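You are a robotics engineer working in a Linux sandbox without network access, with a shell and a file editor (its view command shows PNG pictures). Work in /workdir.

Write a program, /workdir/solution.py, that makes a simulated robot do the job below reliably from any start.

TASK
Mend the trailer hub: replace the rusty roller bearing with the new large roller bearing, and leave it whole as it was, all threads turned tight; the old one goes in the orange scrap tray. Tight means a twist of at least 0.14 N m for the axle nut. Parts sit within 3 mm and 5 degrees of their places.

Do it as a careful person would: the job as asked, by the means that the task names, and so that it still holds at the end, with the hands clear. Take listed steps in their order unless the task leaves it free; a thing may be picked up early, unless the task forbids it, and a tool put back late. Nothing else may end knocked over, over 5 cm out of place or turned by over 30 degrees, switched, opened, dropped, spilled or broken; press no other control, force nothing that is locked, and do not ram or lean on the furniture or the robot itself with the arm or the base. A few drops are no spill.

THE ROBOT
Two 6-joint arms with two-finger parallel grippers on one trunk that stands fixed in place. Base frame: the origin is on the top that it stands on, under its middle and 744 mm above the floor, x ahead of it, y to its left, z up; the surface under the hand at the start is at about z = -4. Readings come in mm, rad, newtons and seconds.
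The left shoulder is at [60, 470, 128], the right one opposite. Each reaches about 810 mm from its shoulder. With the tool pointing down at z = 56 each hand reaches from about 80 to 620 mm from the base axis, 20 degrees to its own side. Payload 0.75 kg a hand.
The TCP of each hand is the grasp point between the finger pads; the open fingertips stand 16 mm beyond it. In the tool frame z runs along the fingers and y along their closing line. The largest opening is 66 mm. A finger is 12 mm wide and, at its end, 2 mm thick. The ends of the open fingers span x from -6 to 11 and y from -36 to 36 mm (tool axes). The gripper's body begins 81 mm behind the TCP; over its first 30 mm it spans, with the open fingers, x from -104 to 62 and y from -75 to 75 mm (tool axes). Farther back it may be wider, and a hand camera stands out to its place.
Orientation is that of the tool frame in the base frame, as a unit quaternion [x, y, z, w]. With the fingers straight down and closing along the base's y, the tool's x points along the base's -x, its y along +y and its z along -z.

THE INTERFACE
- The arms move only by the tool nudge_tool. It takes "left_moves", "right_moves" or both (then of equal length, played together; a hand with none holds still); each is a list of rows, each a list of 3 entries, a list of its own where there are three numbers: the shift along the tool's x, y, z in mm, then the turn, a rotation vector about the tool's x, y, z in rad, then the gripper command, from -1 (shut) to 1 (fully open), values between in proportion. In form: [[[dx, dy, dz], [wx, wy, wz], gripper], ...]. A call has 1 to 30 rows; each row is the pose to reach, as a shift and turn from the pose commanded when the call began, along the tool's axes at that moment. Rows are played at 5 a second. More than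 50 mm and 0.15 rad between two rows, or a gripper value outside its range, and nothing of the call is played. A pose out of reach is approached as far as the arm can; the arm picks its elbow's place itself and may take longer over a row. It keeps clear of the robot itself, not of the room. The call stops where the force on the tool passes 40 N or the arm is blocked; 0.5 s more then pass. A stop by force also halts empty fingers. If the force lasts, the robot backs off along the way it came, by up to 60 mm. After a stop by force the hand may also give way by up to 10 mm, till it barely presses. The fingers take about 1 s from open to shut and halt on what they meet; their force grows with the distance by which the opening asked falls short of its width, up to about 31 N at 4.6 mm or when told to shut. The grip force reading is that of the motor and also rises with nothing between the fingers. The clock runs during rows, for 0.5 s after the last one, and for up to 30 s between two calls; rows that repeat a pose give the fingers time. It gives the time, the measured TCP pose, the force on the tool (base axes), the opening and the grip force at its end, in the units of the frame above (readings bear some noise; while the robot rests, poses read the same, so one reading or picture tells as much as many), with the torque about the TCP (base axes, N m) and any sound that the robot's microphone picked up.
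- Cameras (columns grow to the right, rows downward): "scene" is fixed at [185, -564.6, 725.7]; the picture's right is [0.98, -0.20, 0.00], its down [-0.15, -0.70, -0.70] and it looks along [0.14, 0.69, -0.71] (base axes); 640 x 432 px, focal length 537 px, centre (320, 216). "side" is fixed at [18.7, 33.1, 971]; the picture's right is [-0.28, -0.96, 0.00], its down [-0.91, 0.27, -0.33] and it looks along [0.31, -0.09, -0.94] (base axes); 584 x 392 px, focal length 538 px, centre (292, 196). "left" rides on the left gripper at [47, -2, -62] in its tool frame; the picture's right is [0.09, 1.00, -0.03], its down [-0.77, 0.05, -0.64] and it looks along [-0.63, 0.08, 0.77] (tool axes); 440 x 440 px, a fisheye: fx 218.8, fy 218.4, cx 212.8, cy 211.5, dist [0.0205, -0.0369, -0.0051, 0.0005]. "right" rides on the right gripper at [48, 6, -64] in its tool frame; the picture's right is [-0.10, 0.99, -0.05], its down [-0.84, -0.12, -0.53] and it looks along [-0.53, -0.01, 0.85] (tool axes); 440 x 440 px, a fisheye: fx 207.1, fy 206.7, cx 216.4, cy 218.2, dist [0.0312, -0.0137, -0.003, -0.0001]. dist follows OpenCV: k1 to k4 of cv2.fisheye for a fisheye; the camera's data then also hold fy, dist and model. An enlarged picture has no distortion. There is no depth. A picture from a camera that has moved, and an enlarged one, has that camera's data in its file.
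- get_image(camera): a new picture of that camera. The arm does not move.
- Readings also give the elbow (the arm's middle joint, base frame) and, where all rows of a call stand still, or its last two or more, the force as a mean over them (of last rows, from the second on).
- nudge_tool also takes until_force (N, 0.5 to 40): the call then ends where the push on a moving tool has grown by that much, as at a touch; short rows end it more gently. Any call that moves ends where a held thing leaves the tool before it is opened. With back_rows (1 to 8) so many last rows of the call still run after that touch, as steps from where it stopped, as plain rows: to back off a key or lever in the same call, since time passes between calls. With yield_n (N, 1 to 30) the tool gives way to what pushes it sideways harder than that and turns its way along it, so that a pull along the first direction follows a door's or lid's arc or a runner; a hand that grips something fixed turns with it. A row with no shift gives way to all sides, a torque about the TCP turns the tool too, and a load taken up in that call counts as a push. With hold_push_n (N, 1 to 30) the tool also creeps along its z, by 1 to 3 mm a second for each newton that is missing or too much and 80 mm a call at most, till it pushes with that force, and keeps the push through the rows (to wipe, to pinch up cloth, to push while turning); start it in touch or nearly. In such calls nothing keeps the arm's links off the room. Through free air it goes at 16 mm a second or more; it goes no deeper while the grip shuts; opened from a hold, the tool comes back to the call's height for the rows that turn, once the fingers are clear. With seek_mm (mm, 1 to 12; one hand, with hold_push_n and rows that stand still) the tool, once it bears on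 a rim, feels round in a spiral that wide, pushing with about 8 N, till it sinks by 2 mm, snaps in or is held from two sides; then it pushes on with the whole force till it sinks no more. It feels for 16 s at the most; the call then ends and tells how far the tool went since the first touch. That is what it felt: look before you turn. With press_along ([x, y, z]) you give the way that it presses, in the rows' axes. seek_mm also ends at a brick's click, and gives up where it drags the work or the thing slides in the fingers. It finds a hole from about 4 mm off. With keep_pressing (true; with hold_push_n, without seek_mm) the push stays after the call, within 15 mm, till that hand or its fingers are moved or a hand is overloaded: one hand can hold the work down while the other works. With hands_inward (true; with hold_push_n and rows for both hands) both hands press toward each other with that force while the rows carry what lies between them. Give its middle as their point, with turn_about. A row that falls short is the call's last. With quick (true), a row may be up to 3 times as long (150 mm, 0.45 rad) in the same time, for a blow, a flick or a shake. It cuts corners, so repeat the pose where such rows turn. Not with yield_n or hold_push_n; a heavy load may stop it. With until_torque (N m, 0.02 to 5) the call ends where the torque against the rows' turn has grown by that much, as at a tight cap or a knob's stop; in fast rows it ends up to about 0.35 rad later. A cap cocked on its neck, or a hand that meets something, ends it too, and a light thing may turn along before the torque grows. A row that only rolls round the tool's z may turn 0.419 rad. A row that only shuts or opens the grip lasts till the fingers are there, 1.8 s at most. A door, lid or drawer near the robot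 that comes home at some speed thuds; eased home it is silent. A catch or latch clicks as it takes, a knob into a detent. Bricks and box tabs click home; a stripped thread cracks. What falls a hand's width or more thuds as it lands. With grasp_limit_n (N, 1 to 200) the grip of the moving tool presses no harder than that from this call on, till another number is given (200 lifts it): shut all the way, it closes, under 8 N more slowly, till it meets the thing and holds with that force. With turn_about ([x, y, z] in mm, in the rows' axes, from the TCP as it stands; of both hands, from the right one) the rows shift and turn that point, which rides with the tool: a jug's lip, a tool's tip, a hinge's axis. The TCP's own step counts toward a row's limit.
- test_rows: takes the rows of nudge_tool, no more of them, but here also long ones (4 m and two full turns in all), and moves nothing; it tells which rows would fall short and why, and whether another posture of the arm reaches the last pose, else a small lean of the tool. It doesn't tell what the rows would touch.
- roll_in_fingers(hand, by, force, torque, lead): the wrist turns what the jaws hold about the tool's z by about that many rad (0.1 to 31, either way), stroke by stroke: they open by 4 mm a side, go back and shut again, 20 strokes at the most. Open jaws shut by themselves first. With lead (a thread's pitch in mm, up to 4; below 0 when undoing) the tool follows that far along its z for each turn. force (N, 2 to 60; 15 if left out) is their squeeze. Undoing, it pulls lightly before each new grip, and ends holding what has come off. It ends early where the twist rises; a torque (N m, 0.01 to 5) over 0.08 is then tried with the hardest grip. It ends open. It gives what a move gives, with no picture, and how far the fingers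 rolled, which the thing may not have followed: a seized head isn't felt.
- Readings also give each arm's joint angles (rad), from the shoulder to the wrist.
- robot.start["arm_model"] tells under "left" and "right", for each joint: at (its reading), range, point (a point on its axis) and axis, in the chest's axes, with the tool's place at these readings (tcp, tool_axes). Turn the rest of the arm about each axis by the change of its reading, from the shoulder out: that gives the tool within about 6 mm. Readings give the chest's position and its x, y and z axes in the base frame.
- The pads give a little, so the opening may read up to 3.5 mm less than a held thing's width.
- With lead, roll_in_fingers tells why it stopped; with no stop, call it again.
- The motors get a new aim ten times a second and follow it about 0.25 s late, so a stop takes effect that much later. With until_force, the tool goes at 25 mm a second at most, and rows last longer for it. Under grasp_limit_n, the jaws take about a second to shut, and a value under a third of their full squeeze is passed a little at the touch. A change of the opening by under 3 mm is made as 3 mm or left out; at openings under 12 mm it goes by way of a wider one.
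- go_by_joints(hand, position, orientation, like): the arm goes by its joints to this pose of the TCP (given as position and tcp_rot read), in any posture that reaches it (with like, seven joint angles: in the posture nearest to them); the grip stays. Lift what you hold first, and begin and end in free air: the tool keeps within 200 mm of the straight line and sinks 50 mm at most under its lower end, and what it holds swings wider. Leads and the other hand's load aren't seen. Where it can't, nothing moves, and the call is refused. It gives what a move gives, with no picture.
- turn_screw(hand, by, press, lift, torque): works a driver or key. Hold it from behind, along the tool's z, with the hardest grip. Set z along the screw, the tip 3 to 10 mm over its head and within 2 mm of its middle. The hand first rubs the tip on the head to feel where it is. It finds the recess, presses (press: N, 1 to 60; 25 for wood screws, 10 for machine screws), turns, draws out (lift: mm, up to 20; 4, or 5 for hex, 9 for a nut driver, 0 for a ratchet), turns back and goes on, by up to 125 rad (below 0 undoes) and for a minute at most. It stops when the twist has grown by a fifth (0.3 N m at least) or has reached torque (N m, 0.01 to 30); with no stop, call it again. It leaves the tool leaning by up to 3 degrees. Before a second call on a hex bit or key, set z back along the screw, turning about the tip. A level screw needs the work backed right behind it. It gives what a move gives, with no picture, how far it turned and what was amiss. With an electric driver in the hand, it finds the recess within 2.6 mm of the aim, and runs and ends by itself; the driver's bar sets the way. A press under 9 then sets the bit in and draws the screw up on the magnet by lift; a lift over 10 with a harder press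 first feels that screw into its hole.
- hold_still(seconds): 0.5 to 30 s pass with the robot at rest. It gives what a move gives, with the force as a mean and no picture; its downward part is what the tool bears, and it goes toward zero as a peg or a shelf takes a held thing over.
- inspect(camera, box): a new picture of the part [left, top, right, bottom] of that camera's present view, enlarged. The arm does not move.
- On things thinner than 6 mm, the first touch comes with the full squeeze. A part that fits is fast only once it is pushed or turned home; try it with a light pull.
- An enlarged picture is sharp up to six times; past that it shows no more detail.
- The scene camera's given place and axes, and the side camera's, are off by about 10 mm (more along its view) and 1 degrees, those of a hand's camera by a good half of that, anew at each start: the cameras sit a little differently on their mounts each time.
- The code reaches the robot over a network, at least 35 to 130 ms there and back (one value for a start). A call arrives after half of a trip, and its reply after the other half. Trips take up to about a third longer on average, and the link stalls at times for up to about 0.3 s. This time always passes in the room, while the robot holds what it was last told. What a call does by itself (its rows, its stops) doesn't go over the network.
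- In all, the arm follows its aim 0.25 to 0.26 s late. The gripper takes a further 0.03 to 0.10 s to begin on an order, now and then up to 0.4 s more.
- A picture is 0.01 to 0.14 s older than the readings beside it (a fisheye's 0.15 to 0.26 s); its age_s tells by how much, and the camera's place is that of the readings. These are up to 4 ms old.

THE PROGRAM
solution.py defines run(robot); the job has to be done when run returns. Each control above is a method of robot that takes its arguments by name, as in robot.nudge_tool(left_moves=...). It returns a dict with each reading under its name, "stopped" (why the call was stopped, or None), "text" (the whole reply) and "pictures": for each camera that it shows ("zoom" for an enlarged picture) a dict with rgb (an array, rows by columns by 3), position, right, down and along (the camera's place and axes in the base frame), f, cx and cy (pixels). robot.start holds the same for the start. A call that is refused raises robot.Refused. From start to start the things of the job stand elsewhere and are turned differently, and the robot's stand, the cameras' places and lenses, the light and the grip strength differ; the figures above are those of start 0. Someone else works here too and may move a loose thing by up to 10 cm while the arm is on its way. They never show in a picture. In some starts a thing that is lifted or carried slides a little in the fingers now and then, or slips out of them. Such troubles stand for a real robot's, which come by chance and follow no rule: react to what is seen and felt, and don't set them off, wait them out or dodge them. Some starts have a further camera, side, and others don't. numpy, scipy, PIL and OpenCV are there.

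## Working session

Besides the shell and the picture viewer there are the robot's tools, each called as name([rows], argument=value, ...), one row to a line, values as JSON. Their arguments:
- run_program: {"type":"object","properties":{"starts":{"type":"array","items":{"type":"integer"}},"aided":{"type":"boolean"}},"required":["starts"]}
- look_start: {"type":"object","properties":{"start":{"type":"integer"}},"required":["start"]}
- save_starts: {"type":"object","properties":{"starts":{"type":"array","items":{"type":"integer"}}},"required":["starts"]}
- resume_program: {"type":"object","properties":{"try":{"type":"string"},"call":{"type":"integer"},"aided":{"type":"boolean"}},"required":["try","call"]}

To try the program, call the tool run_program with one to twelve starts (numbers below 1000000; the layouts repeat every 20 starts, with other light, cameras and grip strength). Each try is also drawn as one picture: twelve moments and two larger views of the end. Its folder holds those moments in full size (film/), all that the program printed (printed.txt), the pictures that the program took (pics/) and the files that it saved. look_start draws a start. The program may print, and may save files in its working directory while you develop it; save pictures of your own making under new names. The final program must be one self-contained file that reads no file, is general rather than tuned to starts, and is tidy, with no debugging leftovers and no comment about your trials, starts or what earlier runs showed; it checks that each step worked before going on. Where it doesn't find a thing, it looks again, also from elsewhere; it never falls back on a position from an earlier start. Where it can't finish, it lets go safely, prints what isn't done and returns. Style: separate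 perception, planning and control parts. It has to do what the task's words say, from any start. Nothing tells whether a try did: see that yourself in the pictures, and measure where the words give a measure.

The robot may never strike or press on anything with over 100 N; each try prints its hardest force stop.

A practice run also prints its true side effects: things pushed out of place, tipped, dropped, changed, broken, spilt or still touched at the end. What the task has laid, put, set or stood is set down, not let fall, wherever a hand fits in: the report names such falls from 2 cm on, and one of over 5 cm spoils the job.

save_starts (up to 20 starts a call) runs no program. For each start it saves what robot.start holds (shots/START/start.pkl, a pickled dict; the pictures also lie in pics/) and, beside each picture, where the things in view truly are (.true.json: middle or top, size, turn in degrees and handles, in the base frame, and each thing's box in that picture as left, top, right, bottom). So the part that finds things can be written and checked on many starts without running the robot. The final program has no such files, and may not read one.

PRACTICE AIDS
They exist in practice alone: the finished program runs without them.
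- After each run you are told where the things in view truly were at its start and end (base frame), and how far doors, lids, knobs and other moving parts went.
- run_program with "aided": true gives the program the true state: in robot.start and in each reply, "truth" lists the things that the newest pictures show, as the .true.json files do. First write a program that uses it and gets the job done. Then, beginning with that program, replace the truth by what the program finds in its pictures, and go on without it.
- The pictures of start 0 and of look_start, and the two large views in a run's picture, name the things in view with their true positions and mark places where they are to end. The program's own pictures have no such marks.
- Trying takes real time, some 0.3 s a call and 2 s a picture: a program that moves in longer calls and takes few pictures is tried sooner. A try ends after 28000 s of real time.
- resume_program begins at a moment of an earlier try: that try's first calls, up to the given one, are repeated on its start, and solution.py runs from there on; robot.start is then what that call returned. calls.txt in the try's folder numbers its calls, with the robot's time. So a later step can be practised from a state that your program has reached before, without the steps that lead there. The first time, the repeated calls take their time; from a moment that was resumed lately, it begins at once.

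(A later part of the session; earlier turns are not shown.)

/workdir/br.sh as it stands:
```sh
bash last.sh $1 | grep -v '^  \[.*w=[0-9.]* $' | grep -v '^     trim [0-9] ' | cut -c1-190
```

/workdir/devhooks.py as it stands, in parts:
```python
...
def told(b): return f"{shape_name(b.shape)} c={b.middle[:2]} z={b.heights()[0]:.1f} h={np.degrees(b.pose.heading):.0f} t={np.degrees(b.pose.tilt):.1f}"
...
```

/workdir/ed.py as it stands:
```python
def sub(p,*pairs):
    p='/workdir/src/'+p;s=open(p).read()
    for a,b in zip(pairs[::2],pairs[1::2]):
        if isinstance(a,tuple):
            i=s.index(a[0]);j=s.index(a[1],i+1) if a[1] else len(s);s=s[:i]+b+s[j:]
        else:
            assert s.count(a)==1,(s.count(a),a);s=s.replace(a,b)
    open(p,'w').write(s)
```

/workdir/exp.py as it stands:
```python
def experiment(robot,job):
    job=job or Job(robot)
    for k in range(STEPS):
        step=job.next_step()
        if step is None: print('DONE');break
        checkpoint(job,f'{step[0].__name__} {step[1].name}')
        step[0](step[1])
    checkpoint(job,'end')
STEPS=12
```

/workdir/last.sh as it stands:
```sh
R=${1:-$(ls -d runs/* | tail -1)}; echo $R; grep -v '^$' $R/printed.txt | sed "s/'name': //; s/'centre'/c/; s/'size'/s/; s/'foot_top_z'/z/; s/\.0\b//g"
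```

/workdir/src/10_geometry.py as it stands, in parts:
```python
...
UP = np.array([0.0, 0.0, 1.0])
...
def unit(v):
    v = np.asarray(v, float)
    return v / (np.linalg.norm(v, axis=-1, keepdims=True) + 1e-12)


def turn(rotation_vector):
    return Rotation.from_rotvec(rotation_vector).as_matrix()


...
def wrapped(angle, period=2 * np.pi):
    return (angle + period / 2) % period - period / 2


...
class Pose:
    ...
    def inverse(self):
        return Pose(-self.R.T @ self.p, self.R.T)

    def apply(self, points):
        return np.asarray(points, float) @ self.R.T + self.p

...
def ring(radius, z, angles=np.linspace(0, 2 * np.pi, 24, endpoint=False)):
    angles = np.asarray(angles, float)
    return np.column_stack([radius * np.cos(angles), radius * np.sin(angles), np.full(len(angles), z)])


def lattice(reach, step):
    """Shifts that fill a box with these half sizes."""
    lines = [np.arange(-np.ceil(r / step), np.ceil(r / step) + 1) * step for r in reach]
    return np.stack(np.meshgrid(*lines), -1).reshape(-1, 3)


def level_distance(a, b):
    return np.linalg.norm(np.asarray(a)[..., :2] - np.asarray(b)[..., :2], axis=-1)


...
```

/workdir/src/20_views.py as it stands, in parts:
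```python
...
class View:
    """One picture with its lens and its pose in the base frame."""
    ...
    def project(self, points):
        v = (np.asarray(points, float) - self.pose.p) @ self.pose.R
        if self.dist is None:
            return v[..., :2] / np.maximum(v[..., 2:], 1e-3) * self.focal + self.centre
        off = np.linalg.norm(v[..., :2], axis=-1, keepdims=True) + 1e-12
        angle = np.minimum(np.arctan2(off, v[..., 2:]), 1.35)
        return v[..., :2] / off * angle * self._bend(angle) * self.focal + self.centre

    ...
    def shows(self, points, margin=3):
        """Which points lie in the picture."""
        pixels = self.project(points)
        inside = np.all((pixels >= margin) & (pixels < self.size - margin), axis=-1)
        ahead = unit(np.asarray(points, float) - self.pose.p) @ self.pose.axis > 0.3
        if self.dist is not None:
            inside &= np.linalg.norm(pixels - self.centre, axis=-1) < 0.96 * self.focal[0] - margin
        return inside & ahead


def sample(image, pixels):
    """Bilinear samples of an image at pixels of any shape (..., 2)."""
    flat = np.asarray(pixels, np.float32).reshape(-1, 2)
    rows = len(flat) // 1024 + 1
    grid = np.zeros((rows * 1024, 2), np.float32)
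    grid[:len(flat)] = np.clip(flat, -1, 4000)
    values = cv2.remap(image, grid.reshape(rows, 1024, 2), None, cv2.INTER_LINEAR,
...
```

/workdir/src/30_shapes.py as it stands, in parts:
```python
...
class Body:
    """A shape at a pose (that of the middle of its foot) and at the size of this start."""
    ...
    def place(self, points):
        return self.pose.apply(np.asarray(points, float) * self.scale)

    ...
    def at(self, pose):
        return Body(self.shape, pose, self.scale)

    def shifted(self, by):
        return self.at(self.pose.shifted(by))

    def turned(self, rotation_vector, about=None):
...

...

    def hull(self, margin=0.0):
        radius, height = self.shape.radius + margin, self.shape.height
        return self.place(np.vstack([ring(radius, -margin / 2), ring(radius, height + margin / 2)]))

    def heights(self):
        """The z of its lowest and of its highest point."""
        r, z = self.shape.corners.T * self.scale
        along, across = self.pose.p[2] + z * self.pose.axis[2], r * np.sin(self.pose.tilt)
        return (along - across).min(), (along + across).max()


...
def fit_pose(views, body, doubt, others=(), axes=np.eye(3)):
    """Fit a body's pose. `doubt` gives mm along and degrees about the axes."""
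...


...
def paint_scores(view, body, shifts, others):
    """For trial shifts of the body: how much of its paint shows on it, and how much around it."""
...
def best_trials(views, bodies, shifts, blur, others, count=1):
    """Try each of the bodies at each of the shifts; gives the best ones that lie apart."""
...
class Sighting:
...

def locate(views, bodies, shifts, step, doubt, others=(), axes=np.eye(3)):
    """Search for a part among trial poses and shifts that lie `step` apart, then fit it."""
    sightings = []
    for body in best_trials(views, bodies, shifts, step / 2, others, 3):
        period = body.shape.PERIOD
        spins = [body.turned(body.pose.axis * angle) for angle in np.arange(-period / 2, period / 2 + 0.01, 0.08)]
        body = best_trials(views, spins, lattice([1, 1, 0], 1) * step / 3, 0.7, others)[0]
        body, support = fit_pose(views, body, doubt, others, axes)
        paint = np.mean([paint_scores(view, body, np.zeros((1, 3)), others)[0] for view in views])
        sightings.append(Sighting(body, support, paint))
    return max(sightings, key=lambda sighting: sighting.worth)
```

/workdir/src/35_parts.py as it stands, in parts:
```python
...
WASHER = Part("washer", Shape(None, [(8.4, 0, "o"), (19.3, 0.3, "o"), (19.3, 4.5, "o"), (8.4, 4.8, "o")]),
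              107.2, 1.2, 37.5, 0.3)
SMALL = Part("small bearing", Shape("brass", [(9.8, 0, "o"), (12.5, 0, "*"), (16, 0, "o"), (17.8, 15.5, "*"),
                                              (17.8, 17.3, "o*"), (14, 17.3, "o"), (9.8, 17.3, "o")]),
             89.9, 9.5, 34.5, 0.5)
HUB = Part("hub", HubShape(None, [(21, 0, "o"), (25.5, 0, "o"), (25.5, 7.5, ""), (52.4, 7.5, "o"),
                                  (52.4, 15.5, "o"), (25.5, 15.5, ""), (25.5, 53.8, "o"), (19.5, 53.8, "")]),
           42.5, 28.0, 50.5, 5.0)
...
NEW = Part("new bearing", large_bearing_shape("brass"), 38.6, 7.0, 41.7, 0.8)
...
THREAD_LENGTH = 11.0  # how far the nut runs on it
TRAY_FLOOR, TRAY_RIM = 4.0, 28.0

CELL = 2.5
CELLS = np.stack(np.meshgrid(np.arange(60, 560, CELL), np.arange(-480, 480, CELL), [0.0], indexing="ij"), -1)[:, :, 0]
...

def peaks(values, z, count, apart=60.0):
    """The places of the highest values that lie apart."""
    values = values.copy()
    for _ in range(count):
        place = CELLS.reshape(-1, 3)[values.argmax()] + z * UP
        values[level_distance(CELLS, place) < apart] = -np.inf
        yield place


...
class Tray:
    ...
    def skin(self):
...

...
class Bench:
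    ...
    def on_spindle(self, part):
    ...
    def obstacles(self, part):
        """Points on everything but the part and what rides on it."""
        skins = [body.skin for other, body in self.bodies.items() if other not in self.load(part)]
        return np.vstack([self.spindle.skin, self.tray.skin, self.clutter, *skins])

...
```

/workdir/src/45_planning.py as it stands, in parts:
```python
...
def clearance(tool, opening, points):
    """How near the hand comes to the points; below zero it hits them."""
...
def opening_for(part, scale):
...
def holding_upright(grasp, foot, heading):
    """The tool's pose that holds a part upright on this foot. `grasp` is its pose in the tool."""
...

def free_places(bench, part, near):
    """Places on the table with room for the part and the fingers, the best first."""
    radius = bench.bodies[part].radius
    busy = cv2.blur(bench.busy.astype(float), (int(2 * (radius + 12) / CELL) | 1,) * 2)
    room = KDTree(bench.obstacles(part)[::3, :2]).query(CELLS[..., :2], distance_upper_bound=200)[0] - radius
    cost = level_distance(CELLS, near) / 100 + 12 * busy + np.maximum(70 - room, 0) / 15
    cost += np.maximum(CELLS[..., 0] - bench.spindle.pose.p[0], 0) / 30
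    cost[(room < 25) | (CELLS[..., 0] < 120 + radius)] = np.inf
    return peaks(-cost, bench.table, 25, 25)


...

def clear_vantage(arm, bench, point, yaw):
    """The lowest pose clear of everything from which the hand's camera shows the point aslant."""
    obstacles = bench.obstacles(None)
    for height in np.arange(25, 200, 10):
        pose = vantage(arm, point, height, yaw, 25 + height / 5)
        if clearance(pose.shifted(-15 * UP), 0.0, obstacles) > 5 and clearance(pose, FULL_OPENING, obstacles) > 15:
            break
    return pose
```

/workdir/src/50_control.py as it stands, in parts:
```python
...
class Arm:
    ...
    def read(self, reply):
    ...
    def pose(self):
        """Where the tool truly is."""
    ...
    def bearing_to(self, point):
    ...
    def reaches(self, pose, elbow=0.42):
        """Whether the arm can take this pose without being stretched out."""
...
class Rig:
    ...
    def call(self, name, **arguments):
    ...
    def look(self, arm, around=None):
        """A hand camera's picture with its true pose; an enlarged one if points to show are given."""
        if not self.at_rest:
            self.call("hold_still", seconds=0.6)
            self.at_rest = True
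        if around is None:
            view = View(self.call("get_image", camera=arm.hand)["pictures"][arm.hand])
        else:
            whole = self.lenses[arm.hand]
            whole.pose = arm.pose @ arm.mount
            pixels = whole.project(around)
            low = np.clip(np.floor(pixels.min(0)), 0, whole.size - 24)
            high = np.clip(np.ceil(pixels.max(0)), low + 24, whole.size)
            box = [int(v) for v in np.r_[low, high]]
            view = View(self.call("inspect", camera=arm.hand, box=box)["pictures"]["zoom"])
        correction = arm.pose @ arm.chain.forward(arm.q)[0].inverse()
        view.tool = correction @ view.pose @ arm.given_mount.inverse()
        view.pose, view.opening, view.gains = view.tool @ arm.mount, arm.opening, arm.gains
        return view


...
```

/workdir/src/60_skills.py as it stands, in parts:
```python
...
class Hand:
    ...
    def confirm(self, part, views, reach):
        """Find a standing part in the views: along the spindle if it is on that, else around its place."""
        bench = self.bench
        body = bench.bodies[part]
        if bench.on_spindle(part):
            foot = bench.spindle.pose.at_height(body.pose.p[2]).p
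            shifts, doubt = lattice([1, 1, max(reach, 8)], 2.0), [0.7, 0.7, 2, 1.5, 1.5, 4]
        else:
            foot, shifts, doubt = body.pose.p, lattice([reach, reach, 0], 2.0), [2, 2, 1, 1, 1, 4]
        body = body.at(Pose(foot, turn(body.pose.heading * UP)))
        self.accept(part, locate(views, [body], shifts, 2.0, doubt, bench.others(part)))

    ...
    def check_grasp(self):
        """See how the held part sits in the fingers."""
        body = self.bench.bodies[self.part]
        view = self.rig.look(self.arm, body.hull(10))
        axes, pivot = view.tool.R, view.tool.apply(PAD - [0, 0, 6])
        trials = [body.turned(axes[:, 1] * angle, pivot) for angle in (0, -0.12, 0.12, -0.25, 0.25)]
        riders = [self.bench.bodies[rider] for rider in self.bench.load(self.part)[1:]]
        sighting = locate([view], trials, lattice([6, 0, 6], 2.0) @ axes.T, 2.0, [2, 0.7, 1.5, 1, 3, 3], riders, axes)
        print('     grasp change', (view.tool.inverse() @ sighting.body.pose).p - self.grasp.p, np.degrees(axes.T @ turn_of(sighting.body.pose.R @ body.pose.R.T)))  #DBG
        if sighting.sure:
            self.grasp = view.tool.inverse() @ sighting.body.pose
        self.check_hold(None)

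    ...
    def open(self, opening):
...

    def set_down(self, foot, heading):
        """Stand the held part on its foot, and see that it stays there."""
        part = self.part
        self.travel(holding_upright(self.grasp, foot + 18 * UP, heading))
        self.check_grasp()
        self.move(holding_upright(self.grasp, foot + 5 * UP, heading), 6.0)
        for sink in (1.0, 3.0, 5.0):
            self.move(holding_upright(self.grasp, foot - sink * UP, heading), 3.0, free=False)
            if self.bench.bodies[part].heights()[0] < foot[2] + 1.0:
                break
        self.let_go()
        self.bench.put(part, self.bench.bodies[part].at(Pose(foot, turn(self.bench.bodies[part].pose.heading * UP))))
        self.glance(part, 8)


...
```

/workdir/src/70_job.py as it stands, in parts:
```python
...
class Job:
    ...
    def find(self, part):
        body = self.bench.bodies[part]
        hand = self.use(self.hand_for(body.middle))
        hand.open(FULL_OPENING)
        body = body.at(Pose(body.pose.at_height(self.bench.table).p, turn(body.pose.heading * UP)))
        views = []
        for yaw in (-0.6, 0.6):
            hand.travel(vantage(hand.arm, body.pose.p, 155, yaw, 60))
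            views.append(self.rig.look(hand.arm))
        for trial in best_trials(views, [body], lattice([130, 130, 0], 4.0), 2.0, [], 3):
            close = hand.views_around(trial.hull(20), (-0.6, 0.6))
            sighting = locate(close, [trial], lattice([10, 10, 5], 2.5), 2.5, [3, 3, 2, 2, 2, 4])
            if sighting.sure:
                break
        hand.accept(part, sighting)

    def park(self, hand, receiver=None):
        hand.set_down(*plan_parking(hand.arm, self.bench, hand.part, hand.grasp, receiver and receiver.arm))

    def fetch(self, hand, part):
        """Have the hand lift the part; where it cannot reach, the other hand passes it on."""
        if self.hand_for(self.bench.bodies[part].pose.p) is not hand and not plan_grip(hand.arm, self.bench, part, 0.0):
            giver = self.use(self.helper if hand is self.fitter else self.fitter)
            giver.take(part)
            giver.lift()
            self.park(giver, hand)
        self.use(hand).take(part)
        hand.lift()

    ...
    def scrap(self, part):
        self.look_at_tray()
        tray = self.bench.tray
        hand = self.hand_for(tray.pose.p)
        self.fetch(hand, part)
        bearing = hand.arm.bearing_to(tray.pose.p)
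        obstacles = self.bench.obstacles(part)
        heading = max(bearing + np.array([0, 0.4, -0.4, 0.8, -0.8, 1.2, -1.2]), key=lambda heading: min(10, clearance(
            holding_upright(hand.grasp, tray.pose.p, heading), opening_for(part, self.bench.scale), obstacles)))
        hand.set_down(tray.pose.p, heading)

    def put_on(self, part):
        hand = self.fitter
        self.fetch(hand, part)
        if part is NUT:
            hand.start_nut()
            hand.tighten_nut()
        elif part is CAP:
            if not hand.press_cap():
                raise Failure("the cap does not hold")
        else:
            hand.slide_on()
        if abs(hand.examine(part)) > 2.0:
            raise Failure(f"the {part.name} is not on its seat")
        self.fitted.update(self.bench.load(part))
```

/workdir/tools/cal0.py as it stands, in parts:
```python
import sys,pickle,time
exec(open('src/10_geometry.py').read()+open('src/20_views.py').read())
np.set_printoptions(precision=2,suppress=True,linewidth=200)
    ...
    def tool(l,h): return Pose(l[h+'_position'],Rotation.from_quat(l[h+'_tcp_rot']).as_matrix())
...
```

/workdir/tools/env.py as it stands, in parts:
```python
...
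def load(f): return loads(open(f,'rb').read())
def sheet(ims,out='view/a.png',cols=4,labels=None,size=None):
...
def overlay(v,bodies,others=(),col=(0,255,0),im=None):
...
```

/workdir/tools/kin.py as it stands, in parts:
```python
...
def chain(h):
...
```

View /workdir/view/a.png

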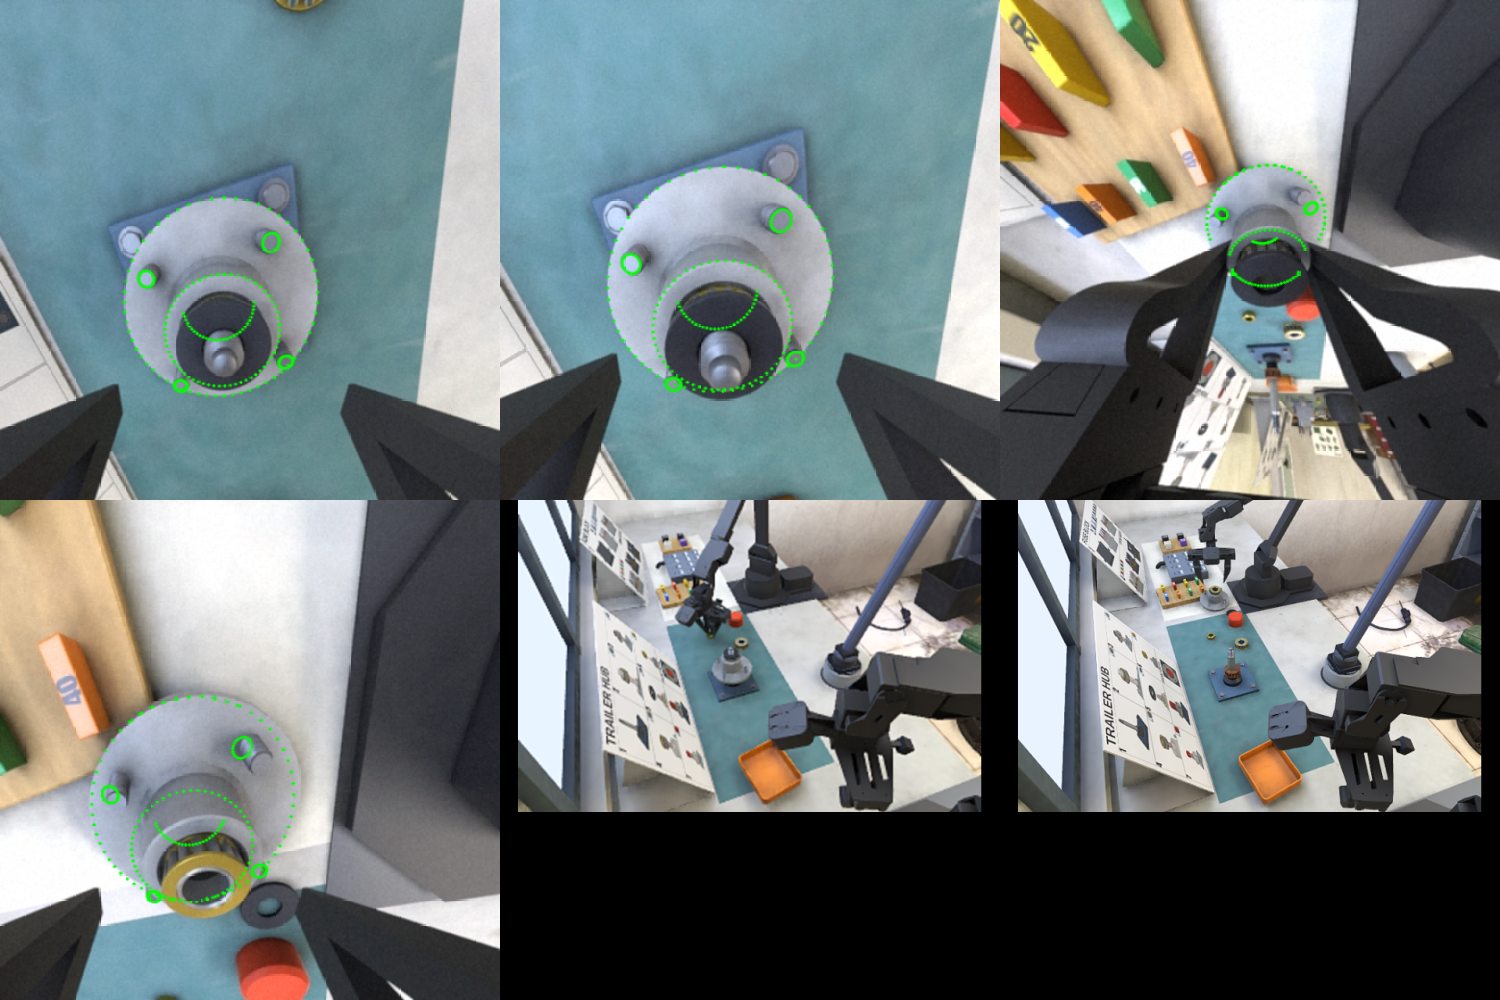

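```bash
cd /workdir && python3 - <<'EOF'
exec(open('tools/env.py').read())
R='runs/045_start8';V=load(R+'/views.pkl');F=load(R+'/fits.pkl')
v=V[F[17][0][0]];b=F[17][1][0];print(v.rgb.shape,v.focal,v.dist)
b0=b.at(Pose([241.8,-454.5,15.8],turn(UP*np.radians(46))))
riders=[Body(r.shape,Pose(b0.place(UP*(r.seat-HUB.seat))),b0.scale) for r in (SMALL,WASHER)]
b1,s=fit_pose([v],b0,[2,.7,1.5,1,3,3],riders,v.tool.R);print(told(b1),s)
ims=[overlay(v,[b0],riders),overlay(v,[b1],riders)]
w,s=fit_pose([v],riders[1],[2,2,1,1,1,1],[b1]);print(told(w),s,told(riders[1]));ims[1]=overlay(v,[w],col=(255,0,0),im=ims[1])
h,wd=v.rgb.shape[:2]
sheet([cv2.resize(i[h//4:h*3//4,wd//4:wd*3//4+40],None,fx=2,fy=2) for i in ims],cols=2,size=700)
EOF
```

```text
(440, 440, 3) [102.6 102.6] None
hub c=[ 241.4 -454.5] z=16.3 h=45 t=0.1 0.4728286
washer c=[ 241.7 -453.5] z=80.9 h=-0 t=0.3 0.69360644 washer c=[ 241.8 -454.5] z=80.0 h=-0 t=0.0
```

View /workdir/view/a.png

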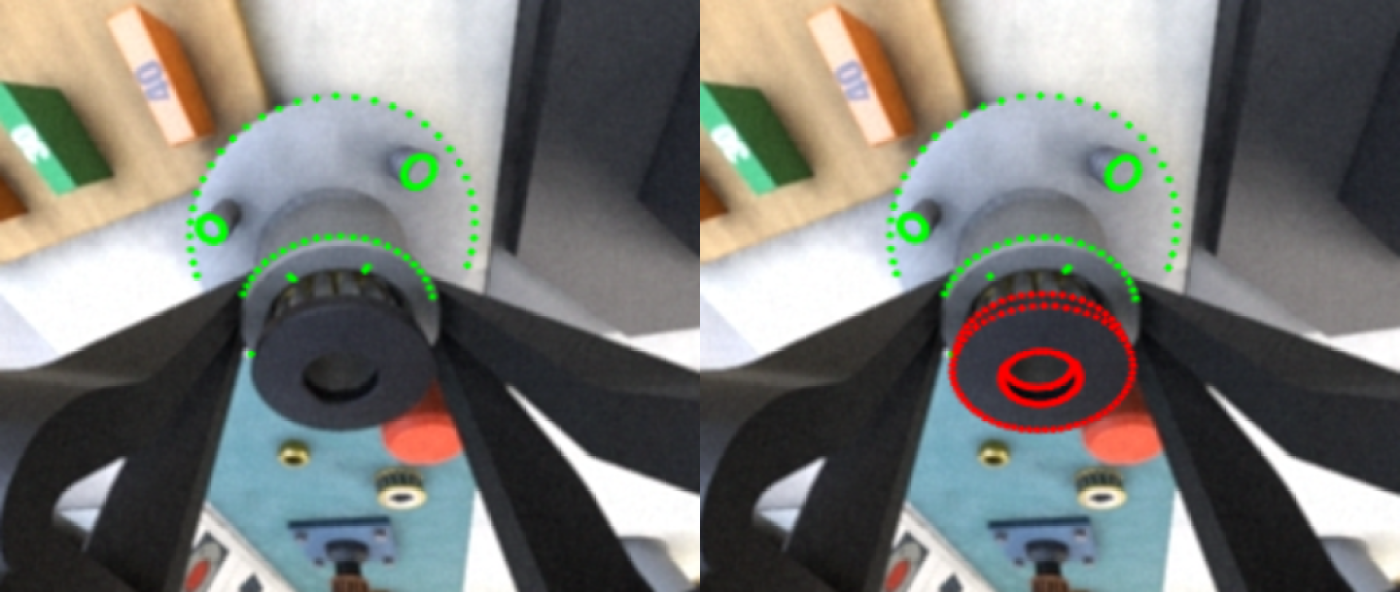

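```bash
cd /workdir && python3 - <<'EOF'
from ed import sub
sub('50_control.py',
('        if around is None:\n','        correction = arm.pose'),'''        box = None if around is None else self.lenses[arm.hand].box_around(around, arm.pose @ arm.mount)
        if box is None:
            view = View(self.call("get_image", camera=arm.hand)["pictures"][arm.hand])
        else:
            view = View(self.call("inspect", camera=arm.hand, box=box)["pictures"]["zoom"])
''')
sub('20_views.py','''        return inside & ahead
''','''        return inside & ahead

    def box_around(self, points, pose):
        """The box that holds the points as seen from a pose; None if enlarging it gains nothing."""
        pixels = self.project((self.pose @ pose.inverse()).apply(points))
        low = np.clip(np.floor(pixels.min(0)), 0, self.size - 24)
        high = np.clip(np.ceil(pixels.max(0)), low + 24, self.size)
        return [int(v) for v in np.r_[low, high]] if max(high - low) < 1.35 * self.focal[0] else None
''')
sub('30_shapes.py',
('    def hull(','    def heights('),'''    def hull(self, margin):
        """Points all round it, about so far off."""
        outward = self.skin[::2] - self.middle
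        return self.middle + outward + margin * unit(outward)

''',
('def locate(',''),'''def locate(views, bodies, shifts, step, doubt, others=(), axes=np.eye(3)):
    """Search for a part among trial poses and shifts that lie `step` apart, then fit it.

    The first of the bodies is the likeliest; another pose has to be clearly better.
    """
    sightings = []
    spin = min(bodies[0].shape.PERIOD / 2, np.radians(3 * doubt[5]))
    for body in [bodies[0], *best_trials(views, bodies, shifts, step / 2, others, 3)]:
        spins = [body.turned(body.pose.axis * angle) for angle in lattice([0, 0, spin], 0.08)[:, 2]]
        body = best_trials(views, spins, lattice([1, 1, 0], 1) * step / 3, 0.7, others)[0]
        body, support = fit_pose(views, body, doubt, others, axes)
        paint = np.mean([paint_scores(view, body, np.zeros((1, 3)), others)[0] for view in views])
        sightings.append(Sighting(body, support, paint))
    return max(sightings, key=lambda sighting: sighting.worth + 0.03 * (sighting is sightings[0]))


''')
sub('60_skills.py','[0.7, 0.7, 2, 1.5, 1.5, 4]','[0.7, 0.7, 2, 1.5, 1.5, 15]','[2, 2, 1, 1, 1, 4]','[2, 2, 1, 1, 1, 15]','[2, 0.7, 1.5, 1, 3, 3]','[2, 0.7, 1.5, 1, 3, 2]')
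sub('70_job.py','[3, 3, 2, 2, 2, 4]','[3, 3, 2, 2, 2, 15]',
('    def park(','    def fetch('),'''    def park(self, hand, to_pass_on=False):
        foot = plan_parking(self.bench, hand.part, list(self.rig.arms.values()), to_pass_on)
        hand.set_down(foot)

''','self.park(giver, hand)','self.park(giver, to_pass_on=True)',
('        bearing = hand.arm.bearing_to(tray','    def put_on'),'''        hand.set_down(tray.pose.p)

''')
sub('60_skills.py','''    def set_down(self, foot, heading):
        """Stand the held part on its foot, and see that it stays there."""
        part = self.part
''','''    def set_down(self, foot):
        """Stand the held part on its foot, and see that it stays there."""
        part = self.part
        heading = plan_release(self.arm, self.bench, part, self.grasp, foot)
''')
sub('45_planning.py',('def free_places(','def clear_vantage('),'''def best_place(bench, radius, arms, taken):
    """The place on the table, in reach of the arms, that best has room for a thing and the fingers."""
    spindle = bench.spindle.pose.p
    busy = cv2.blur(bench.busy.astype(float), (int(2 * (radius + 10) / CELL) | 1,) * 2)
    room = KDTree(taken[:, :2]).query(CELLS[..., :2], distance_upper_bound=200)[0] - radius
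    cost = level_distance(CELLS, spindle) / 100 + 6 * busy + (np.maximum(55 - room, 0) / 20) ** 2
    beyond = [CELLS[..., 0] - spindle[0] - 20, np.abs(CELLS[..., 1]) + radius - 340,
              70 + radius - CELLS[..., 0], 160 - level_distance(CELLS, np.zeros(3))]
    beyond += [np.abs(level_distance(CELLS, arm.chain.shoulder) - 395) - 155 for arm in arms]
    cost += np.maximum(beyond, 0).sum(0) / 15
    return next(peaks(-cost, bench.table, 1))


def plan_parking(bench, part, arms, to_pass_on):
    """Where to set a part aside. Room is kept for the hub, and for passing parts between the arms."""
    taken = bench.obstacles(part)
    if part is HUB or bench.on_spindle(HUB):
        place = best_place(bench, bench.bodies[HUB].radius, [bench.worker], taken)
        if part is HUB and not to_pass_on:
            return place
        taken = np.vstack([taken] + [place + ring(radius, 0) for radius in (10, 30, 54)])
    place = best_place(bench, bench.bodies[part if to_pass_on else NEW].radius, arms, taken)
    if to_pass_on:
        return place
    return best_place(bench, bench.bodies[part].radius, [bench.worker], np.vstack([taken, place + ring(22, 0)]))


def plan_release(arm, bench, part, grasp, foot):
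    """The tool's heading for setting a held part down: clear of other things, and with little turning."""
    obstacles, opening = bench.obstacles(part), opening_for(part, bench.scale)
    bearing = arm.bearing_to(foot)
    easy = wrapped(arm.pose.heading - bearing) if part is HUB else 0.0

    def cost(yaw):
        tool = holding_upright(grasp, foot, bearing + yaw)
        return (abs(yaw - easy) + 0.4 * max(15 - clearance(tool, opening, obstacles), 0)
                + 10 * (not arm.reaches(tool.shifted(20 * UP))))

    return bearing + min([easy, *np.arange(-2.4, 2.5, 0.3)], key=cost)


''')
sub('35_parts.py','def peaks(values, z, count, apart=60.0):','def peaks(values, z, count):','< apart]','< 60]',
'TRAY_FLOOR, TRAY_RIM = 4.0, 28.0\n','TRAY_FLOOR, TRAY_RIM = 4.0, 28.0\nTRUNK = np.vstack([ring(60 if z < 60 else 35, z) for z in range(0, 300, 15)])  # the robot\'s own post\n',
'np.vstack([self.spindle.skin, self.tray.skin, self.clutter, *skins])','np.vstack([TRUNK, self.spindle.skin, self.tray.skin, self.clutter, *skins])')
EOF
python3 build.py exp.py runs/039_start8/state_81.pkl
```

```text
1111806 bytes
```

resume_program(try="039_start8", call=81, aided=true)

```text
start 8: the program ran to its end; ended at 988 s after 482 calls; force stops 0; side effects: none; picture: runs/046_start8/film.png
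truly, at the start (base frame, mm): large roller bearing middle [224.0, -212.0, 7.0], turned 179.0 degrees; trailer hub middle [293.0, -76.0, 68.0], turned -89.0 degrees; dust cap middle [293.0, -76.0, 113.0], turned -89.0 degrees; scrap top [295.0, 209.0, 3.0], turned -79.0 degrees; orange scrap tray middle [295.0, 209.0, 13.0], turned -79.0 degrees; trailer hub leaflet middle [520.0, 11.0, 128.0], turned -88.0 degrees; green blade fuse middle [318.0, -515.0, 23.0], turned -86.0 degrees; orange blade fuse middle [275.0, -518.0, 23.0], turned -86.0 degrees; orange blade fuse middle [360.0, -512.0, 23.0], turned -86.0 degrees; blue blade fuse middle [403.0, -509.0, 23.0], turned -86.0 degrees; fuse stand middle [341.0, -544.0, 8.0], turned -86.0 degrees; yellow blade fuse middle [322.0, -576.0, 23.0], turned -86.0 degrees; green blade fuse middle [279.0, -579.0, 23.0], turned -86.0 degrees; red blade fuse middle [365.0, -572.0, 23.0], turned -86.0 degrees
truly, at the end (base frame, mm): large roller bearing middle [293.0, -76.0, 45.0], turned -180.0 degrees; trailer hub middle [293.0, -75.0, 68.0], turned -89.0 degrees; axle nut middle [293.0, -76.0, 116.0], turned 108.0 degrees; dust cap middle [293.0, -76.0, 113.0], turned -92.0 degrees; rusty roller bearing middle [296.0, 210.0, 11.0], turned -3.0 degrees; scrap top [295.0, 209.0, 3.0], turned -79.0 degrees; trailer hub leaflet middle [520.0, 11.0, 128.0], turned -88.0 degrees; orange scrap tray middle [295.0, 209.0, 13.0], turned -79.0 degrees
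```

```bash
cd /workdir && bash br.sh | sed -n '/take_off hub/,$p' | head -120
```

```text
CHECKPOINT 219 take_off hub
   SEE#15 hub c=[293.9 -76.9] z=41.2 h=46 t=0.4 d=[-0.2  0.1 -0. ] sup=0.79 paint=1.00  0.5s
   SEE#16 hub c=[293.8 -77. ] z=40.7 h=46 t=0.4 d=[-0.3 -0.  -0.5] sup=0.74 paint=1.00  0.5s
   TRUTH hub [123,-135] z[18,72] y-121 t0 | small [124,-135] z[65,82] y-121 t0 | washer [123,-136] z[82,87] y-118 t0
   SEE#17 hub c=[ 124.4 -134.9] z=18.3 h=13 t=0.3 d=[-0.7  0.6 -0.2] sup=0.67 paint=1.00  0.2s
     grasp change [0.7 0.6 0.5] [-0.1 -0.1  0.4]
   TRUTH hub [125,-134] z[-1,52] y-122 t0 | small [125,-135] z[45,62] y-121 t0 | washer [125,-135] z[62,67] y-118 t0
   SEE#18 hub c=[ 125.8 -134.4] z=-1.3 h=13 t=0.3 d=[ 0.8  0.6 -0.5] sup=0.67 paint=1.00  0.4s
CHECKPOINT 246 take_off rusty bearing
   tray [298.2 209.1   3.3] [ 97.1 113.7] 11.309932708740236
   TRUTH rusty [292,-76] z[36,53] y-89 t0
   SEE#19 rusty bearing c=[293.7 -77. ] z=37.6 h=45 t=0.6 d=[-0.4 -0.   0.3] sup=0.85 paint=0.83  0.1s
   SEE#20 rusty bearing c=[293.6 -76.9] z=37.1 h=45 t=0.7 d=[-0.5  0.  -0.5] sup=0.86 paint=0.88  0.1s
   TRUTH rusty [218,54] z[16,33] y-75 t1
   SEE#21 rusty bearing c=[219.2  52.8] z=15.7 h=59 t=1.3 d=[-0.8  0.2 -1. ] sup=0.91 paint=0.90  0.1s
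     grasp change [0.3 0.7 1. ] [ 0.  -1.4  0. ]
   TRUTH rusty [219,54] z[-1,15] y-76 t0
   SEE#22 rusty bearing c=[220.5  52.5] z=-0.9 h=57 t=0.7 d=[0.5 0.  0. ] sup=0.91 paint=0.86  0.2s
   SEE#23 rusty bearing c=[221.4  53.2] z=-1.3 h=57 t=0.8 d=[ 0.9  0.6 -0.3] sup=0.89 paint=0.81  0.1s
   SEE#24 rusty bearing c=[221.3  53.2] z=-1.8 h=57 t=0.7 d=[-0.1  0.1 -0.5] sup=0.91 paint=0.85  0.2s
   TRUTH rusty [296,211] z[21,38] y-3 t1
   SEE#25 rusty bearing c=[298.9 209.8] z=21.5 h=131 t=1.7 d=[0.1 0.2 0. ] sup=0.89 paint=1.00  0.1s
     grasp change [-0.2  0.2 -0.1] [ 0.1 -1.5  0. ]
   TRUTH rusty [296,210] z[3,19] y-3 t0
   SEE#26 rusty bearing c=[298.5 209.2] z=3.2 h=130 t=0.8 d=[0.3 0.1 0.2] sup=0.82 paint=1.00  0.1s
CHECKPOINT 300 put_on new bearing
   SEE#27 new bearing c=[ 224.1 -212. ] z=-1.2 h=-0 t=0.8 d=[-0.5  0.  -0.1] sup=0.95 paint=0.93  0.1s
   SEE#28 new bearing c=[ 224.4 -212.2] z=-1.4 h=-1 t=0.9 d=[ 0.3 -0.3 -0.1] sup=0.95 paint=0.94  0.1s
   TRUTH large [292,-76] z[136,153] y-180 t1
   SEE#29 new bearing c=[293.9 -77. ] z=136.5 h=0 t=0.4 d=[-0.5  0.5 -0.2] sup=0.95 paint=0.92  0.1s
     grasp change [0.2 0.9 0.5] [-0.3 -0.6 -0. ]
   TRUTH large [293,-76] z[36,53] y-180 t0
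   SEE#30 new bearing c=[293.9 -76.7] z=36.5 h=-2 t=1.1 d=[-0.1  0.2  0.5] sup=0.87 paint=0.81  0.3s
CHECKPOINT 344 put_on hub
   SEE#31 hub c=[ 125.7 -134.5] z=-1.1 h=13 t=0.3 d=[-0.2 -0.2  0.3] sup=0.74 paint=1.00  0.3s
   SEE#32 hub c=[ 125.8 -134.6] z=-1.6 h=13 t=0.3 d=[ 0.1 -0.2 -0.5] sup=0.75 paint=1.00  0.3s
   TRUTH hub [293,-76] z[138,192] y-89 t1 | small [293,-76] z[185,202] y-89 t1 | washer [293,-76] z[202,207] y-86 t1
   SEE#33 hub c=[294.2 -77.2] z=138 h=46 t=0.3 d=[-0.2 -0.1  0.3] sup=0.75 paint=1.00  0.2s
     grasp change [0.4 0.6 0.4] [-0.1 -0.1 -0.1]
   TRUTH hub [293,-75] z[41,94] y-89 t0 | small [293,-76] z[88,105] y-87 t0 | washer [292,-76] z[105,110] y-84 t0
   SEE#34 hub c=[294.7 -76.3] z=40.8 h=46 t=0.4 d=[0.6 0.7 0.5] sup=0.75 paint=1.00  1.5s
CHECKPOINT 396 put_on axle nut
   SEE#35 axle nut c=[183.  -27.1] z=0.3 h=-166 t=0.1 d=[-0.   0.1  0.4] sup=0.87 paint=0.86  0.3s
   SEE#36 axle nut c=[183.  -27.3] z=0.3 h=-166 t=0.1 d=[-0.  -0.2  0. ] sup=0.90 paint=0.88  0.3s
   TRUTH nut [293,-76] z[135,147] y30 t0
   SEE#37 axle nut c=[295.3 -77.1] z=136.8 h=-31 t=0.2 d=[ 0.6  0.2 -1.5] sup=0.87 paint=0.97  0.2s
     grasp change [1.  0.5 0.6] [-0.  -0.2 -0.1]
   TRUTH nut [293,-76] z[121,133] y90 t0
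   SEE#38 axle nut c=[294.1 -76.8] z=122.1 h=28 t=0.3 d=[0.  0.1 0.2] sup=0.86 paint=0.91  1.7s
   SEE#39 axle nut c=[294.8 -77.3] z=122.5 h=30 t=0.2 d=[ 0.8 -0.3  0.4] sup=0.91 paint=0.95  0.6s
   TRUTH nut [293,-76] z[120,131] y149 t0
   SEE#40 axle nut c=[295.  -77.4] z=120.8 h=89 t=0.1 d=[ 0.9 -0.5 -0.1] sup=0.92 paint=0.95  0.6s
   TRUTH nut [293,-76] z[118,129] y-150 t0
   SEE#41 axle nut c=[295.1 -77.4] z=119.1 h=150 t=0 d=[ 1.  -0.5 -0.1] sup=0.93 paint=0.95  0.5s
   TRUTH nut [293,-76] z[117,128] y-91 t0
   SEE#42 axle nut c=[294.9 -77.4] z=117.6 h=-151 t=0.4 d=[ 0.8 -0.4  0.2] sup=0.92 paint=0.95  0.5s
   TRUTH nut [293,-76] z[115,126] y-30 t0
   SEE#43 axle nut c=[294.8 -77.4] z=115.8 h=-90 t=0.2 d=[ 0.7 -0.4 -0.3] sup=0.92 paint=0.94  0.5s
   TRUTH nut [293,-76] z[113,125] y30 t0
   SEE#44 axle nut c=[294.9 -77.3] z=114.2 h=-31 t=0.2 d=[ 0.8 -0.4 -0. ] sup=0.94 paint=0.94  0.5s
   TRUTH nut [293,-76] z[112,123] y90 t0
   SEE#45 axle nut c=[294.8 -77.4] z=112.9 h=29 t=0.4 d=[ 0.7 -0.5  0.4] sup=0.95 paint=0.94  0.5s
   TRUTH nut [293,-76] z[110,122] y150 t0
   SEE#46 axle nut c=[295.  -77.4] z=111.5 h=89 t=0.5 d=[ 0.9 -0.5  0.2] sup=0.94 paint=0.92  0.6s
  [500] 909 r nu30 tip=[294.7 -77.4 113.9] ax=[ 0.  -0.1] y=1.87 F=[1 0 1] Tz=-0.04 w=21.8 {'stopped': 'the torque grew by the amount asked'}
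   TRUTH nut [293,-76] z[110,121] y108 t0
   SEE#47 axle nut c=[294.1 -76.8] z=110.8 h=48 t=0.2 d=[ 0.   0.2 -0.6] sup=0.89 paint=0.88  1.6s
CHECKPOINT 517 put_on dust cap
   SEE#48 dust cap c=[ 315.5 -220.1] z=-0.9 h=-31 t=0.4 d=[-0.1  0.1  0.1] sup=0.86 paint=0.70  0.1s
   SEE#49 dust cap c=[ 315.4 -220. ] z=-0.9 h=-31 t=0.4 d=[0.  0.1 0. ] sup=0.91 paint=0.67  0.1s
   TRUTH cap [291,-76] z[138,172] y-92 t1
   SEE#50 dust cap c=[293. -77.] z=138.7 h=-4 t=0.4 d=[-0.6  0.5 -0.2] sup=0.77 paint=0.71  0.1s
     grasp change [0.5 0.7 0.4] [-0.3 -0.1  0. ]
  [545] 967 r nu2 tip=[294.3 -77.6 106.9] ax=[0.4 0.3] y=0.00 F=[ 3  1 13] Tz=0.06 w=47.6 {'heard': 'snap'}
   TRUTH cap [293,-76] z[96,130] y-92 t0
   SEE#51 dust cap c=[294.  -77.1] z=97.1 h=-5 t=0.9 d=[-0.1 -0.1  0.8] sup=0.84 paint=0.72  0.7s
DONE
CHECKPOINT 563 end
..........
```

```bash
cd /workdir && wc -l src/*.py && cat build.py && cat exp.py && cat devhooks.py
```

```text
  188 src/10_geometry.py
  231 src/20_views.py
  298 src/30_shapes.py
  208 src/35_parts.py
  157 src/45_planning.py
  287 src/50_control.py
  348 src/60_skills.py
  146 src/70_job.py
 1863 total
"""build.py final | build.py exp.py [runs/xxx/state_N.pkl]"""
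import sys,glob,base64,zlib,re
src=''.join(open(f).read() for f in sorted(glob.glob('src/*.py')))
if sys.argv[1]=='final':
    src=''.join(l for l in src.splitlines(True) if not l.rstrip().endswith('#DBG')).rstrip()+'\n'
else:
    src+='\n'+open('devhooks.py').read()+open(sys.argv[1]).read()
    if len(sys.argv)>2:
        src+=f"\nSTATE_N={re.findall(r'state_(\d+)',sys.argv[2])[0]}\nSTATE={base64.b64encode(zlib.compress(open(sys.argv[2],'rb').read()))!r}\n"
open('solution.py','w').write(src);compile(src,'solution.py','exec');print(len(src),'bytes')
def experiment(robot,job):
    job=job or Job(robot)
    for k in range(STEPS):
        step=job.next_step()
        if step is None: print('DONE');break
        checkpoint(job,f'{step[0].__name__} {step[1].name}')
        step[0](step[1])
    checkpoint(job,'end')
STEPS=12
# ---- development only ----
import pickle, base64, zlib, io, traceback, sys, time
np.set_printoptions(precision=1,suppress=True,linewidth=220)
DEV={'n':0,'views':[],'fits':[],'robot':None,'verbose':True,'truth':{}}
class _P(pickle.Pickler):
    def persistent_id(s,o):
        if o is DEV['robot'] and o is not None: return 'robot'
        if isinstance(o,type) and globals().get(o.__name__) is o and o.__module__==Pose.__module__: return 'class:'+o.__name__
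        if isinstance(o,(Part,Shape)):
            for k in 'CAP NUT WASHER SMALL HUB RUSTY NEW'.split():
                if o is globals()[k]: return 'class:'+k
                if o is globals()[k].shape: return 'shape:'+k
            if o is SPINDLE: return 'class:SPINDLE'
class _U(pickle.Unpickler):
    def persistent_load(s,p): return DEV['robot'] if p=='robot' else globals()[p[6:]].shape if p[0]=='s' else globals()[p[6:]]
def dumps(o):
    b=io.BytesIO();_P(b).dump(o);return b.getvalue()
def loads(b): return _U(io.BytesIO(b)).load()
def dump(name,o): open(name,'wb').write(dumps(o))
def resumed(robot):
    DEV['robot']=robot
    if globals().get('STATE'):
        DEV['n']=STATE_N
        return loads(zlib.decompress(base64.b64decode(STATE)))
def checkpoint(o,tag=''):
    dump(f"state_{DEV['n']}.pkl",o);print('CHECKPOINT',DEV['n'],tag)
_call=Rig.call
def _dev_call(s,name,**kw):
    r=_call(s,name,**kw);DEV['n']+=1;DEV['last']=r
    DEV.setdefault('log',[]).append((DEV['n'],name,kw,{k:v for k,v in r.items() if k!='pictures'},{h:(a.aim.copy(),a.q.copy()) for h,a in s.arms.items()}))
    if 'left_position' in r and name!='hold_still':
        for h,a in s.arms.items():
            if h+'_moves' in kw or kw.get('hand')==h:
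                P=a.pose;extra={k:v for k,v in r.items() if not k.startswith(('left_','right_','chest')) and 'joints allow' not in k and not k.startswith('stopped in') and k not in('text','t','pictures','truth','stops so far') and v is not None}
                if extra.get('stopped'): extra['stopped']=extra['stopped'].split('): ',1)[-1].split(';')[0][:70]
                if (DEV['verbose'] and not DEV.get('trim')) or extra: print(f"  [{DEV['n']}] {r['t']:.0f} {h[0]} {name[:2]}{len(kw.get(h+'_moves',[]))} tip={P.apply(PAD)} ax={np.degrees(P.axis[:2])} y={a.yaw(P):.2f} F={np.round(a.force).astype(int)} Tz={a.torque[2]} w={a.opening}",extra or '')
    return r
Rig.call=_dev_call
TRUE_NAMES={'dust cap':CAP,'axle nut':NUT,'axle washer':WASHER,'small roller bearing':SMALL,'trailer hub':HUB,'rusty roller bearing':RUSTY,'large roller bearing':NEW}
_look=Rig.look
def _dev_look(s,arm,*a,**k):
    v=_look(s,arm,*a,**k);v.n=DEV['n'];v.truth=DEV['last'].get('truth');v.name=arm.hand;v.k=len(DEV['views']);DEV['views'].append(v)
    if DEV['verbose']: truth(v)
    return v
Rig.look=_dev_look
def truth(v):
    out=[]
    for t in v.truth or []:
        if any(k in t['name'] for k in('fuse','leaflet')) or 'centre' not in t: continue
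        line=f"{t['name'].replace(' roller bearing','').split()[-1]} {t.get('centre')[:2]} z{t.get('foot_top_z')} y{t.get('yaw')} t{t.get('tilt')}".replace('.0','').replace(', ',',')
        if DEV['truth'].get(t['name'])!=line: out.append(line)
        DEV['truth'][t['name']]=line
    if out: print('   TRUTH',' | '.join(out))
def shape_name(shape): return next((p.name for p in TRUE_NAMES.values() if p.shape is shape),'spindle')
def told(b): return f"{shape_name(b.shape)} c={b.middle[:2]} z={b.heights()[0]:.1f} h={np.degrees(b.pose.heading):.0f} t={np.degrees(b.pose.tilt):.1f}"
_locate=locate
def locate(views,bodies,*a,**k):
    t=time.time();r=_locate(views,bodies,*a,**k);DEV['fits'].append(([getattr(v,'k',0) for v in views],[r.body],r.support))
    print(f"   SEE#{len(DEV['fits'])-1} {told(r.body)} d={r.body.middle-bodies[0].middle} sup={r.support:.2f} paint={r.paint:.2f} {'' if r.sure else 'UNSURE'} {time.time()-t:.1f}s");return r
_calibrate=calibrate
def calibrate(rig):
    v=DEV['verbose'];DEV['verbose']=0;c=_calibrate(rig);DEV['verbose']=v;print('calibrated',len(c.pairs));return c
_trim=Rig.trim
def _dev_trim(s,arm,place,point=PAD,*a,**k):
    n=DEV['n'];DEV['trim']=1;r=_trim(s,arm,place,point,*a,**k);DEV['trim']=0
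    if DEV['verbose'] and DEV['n']>n: print(f"     trim {DEV['n']-n} miss",arm.pose.apply(point)-place)
    return r
Rig.trim=_dev_trim
_run=globals().get('run')
def run(robot):
    try: experiment(robot,resumed(robot))
    except Exception: traceback.print_exc(file=sys.stdout)
    dump('views.pkl',DEV['views']);dump('log.pkl',DEV.get('log'));dump('fits.pkl',DEV['fits'])
    print('.'*10+'\n'*3200)
```

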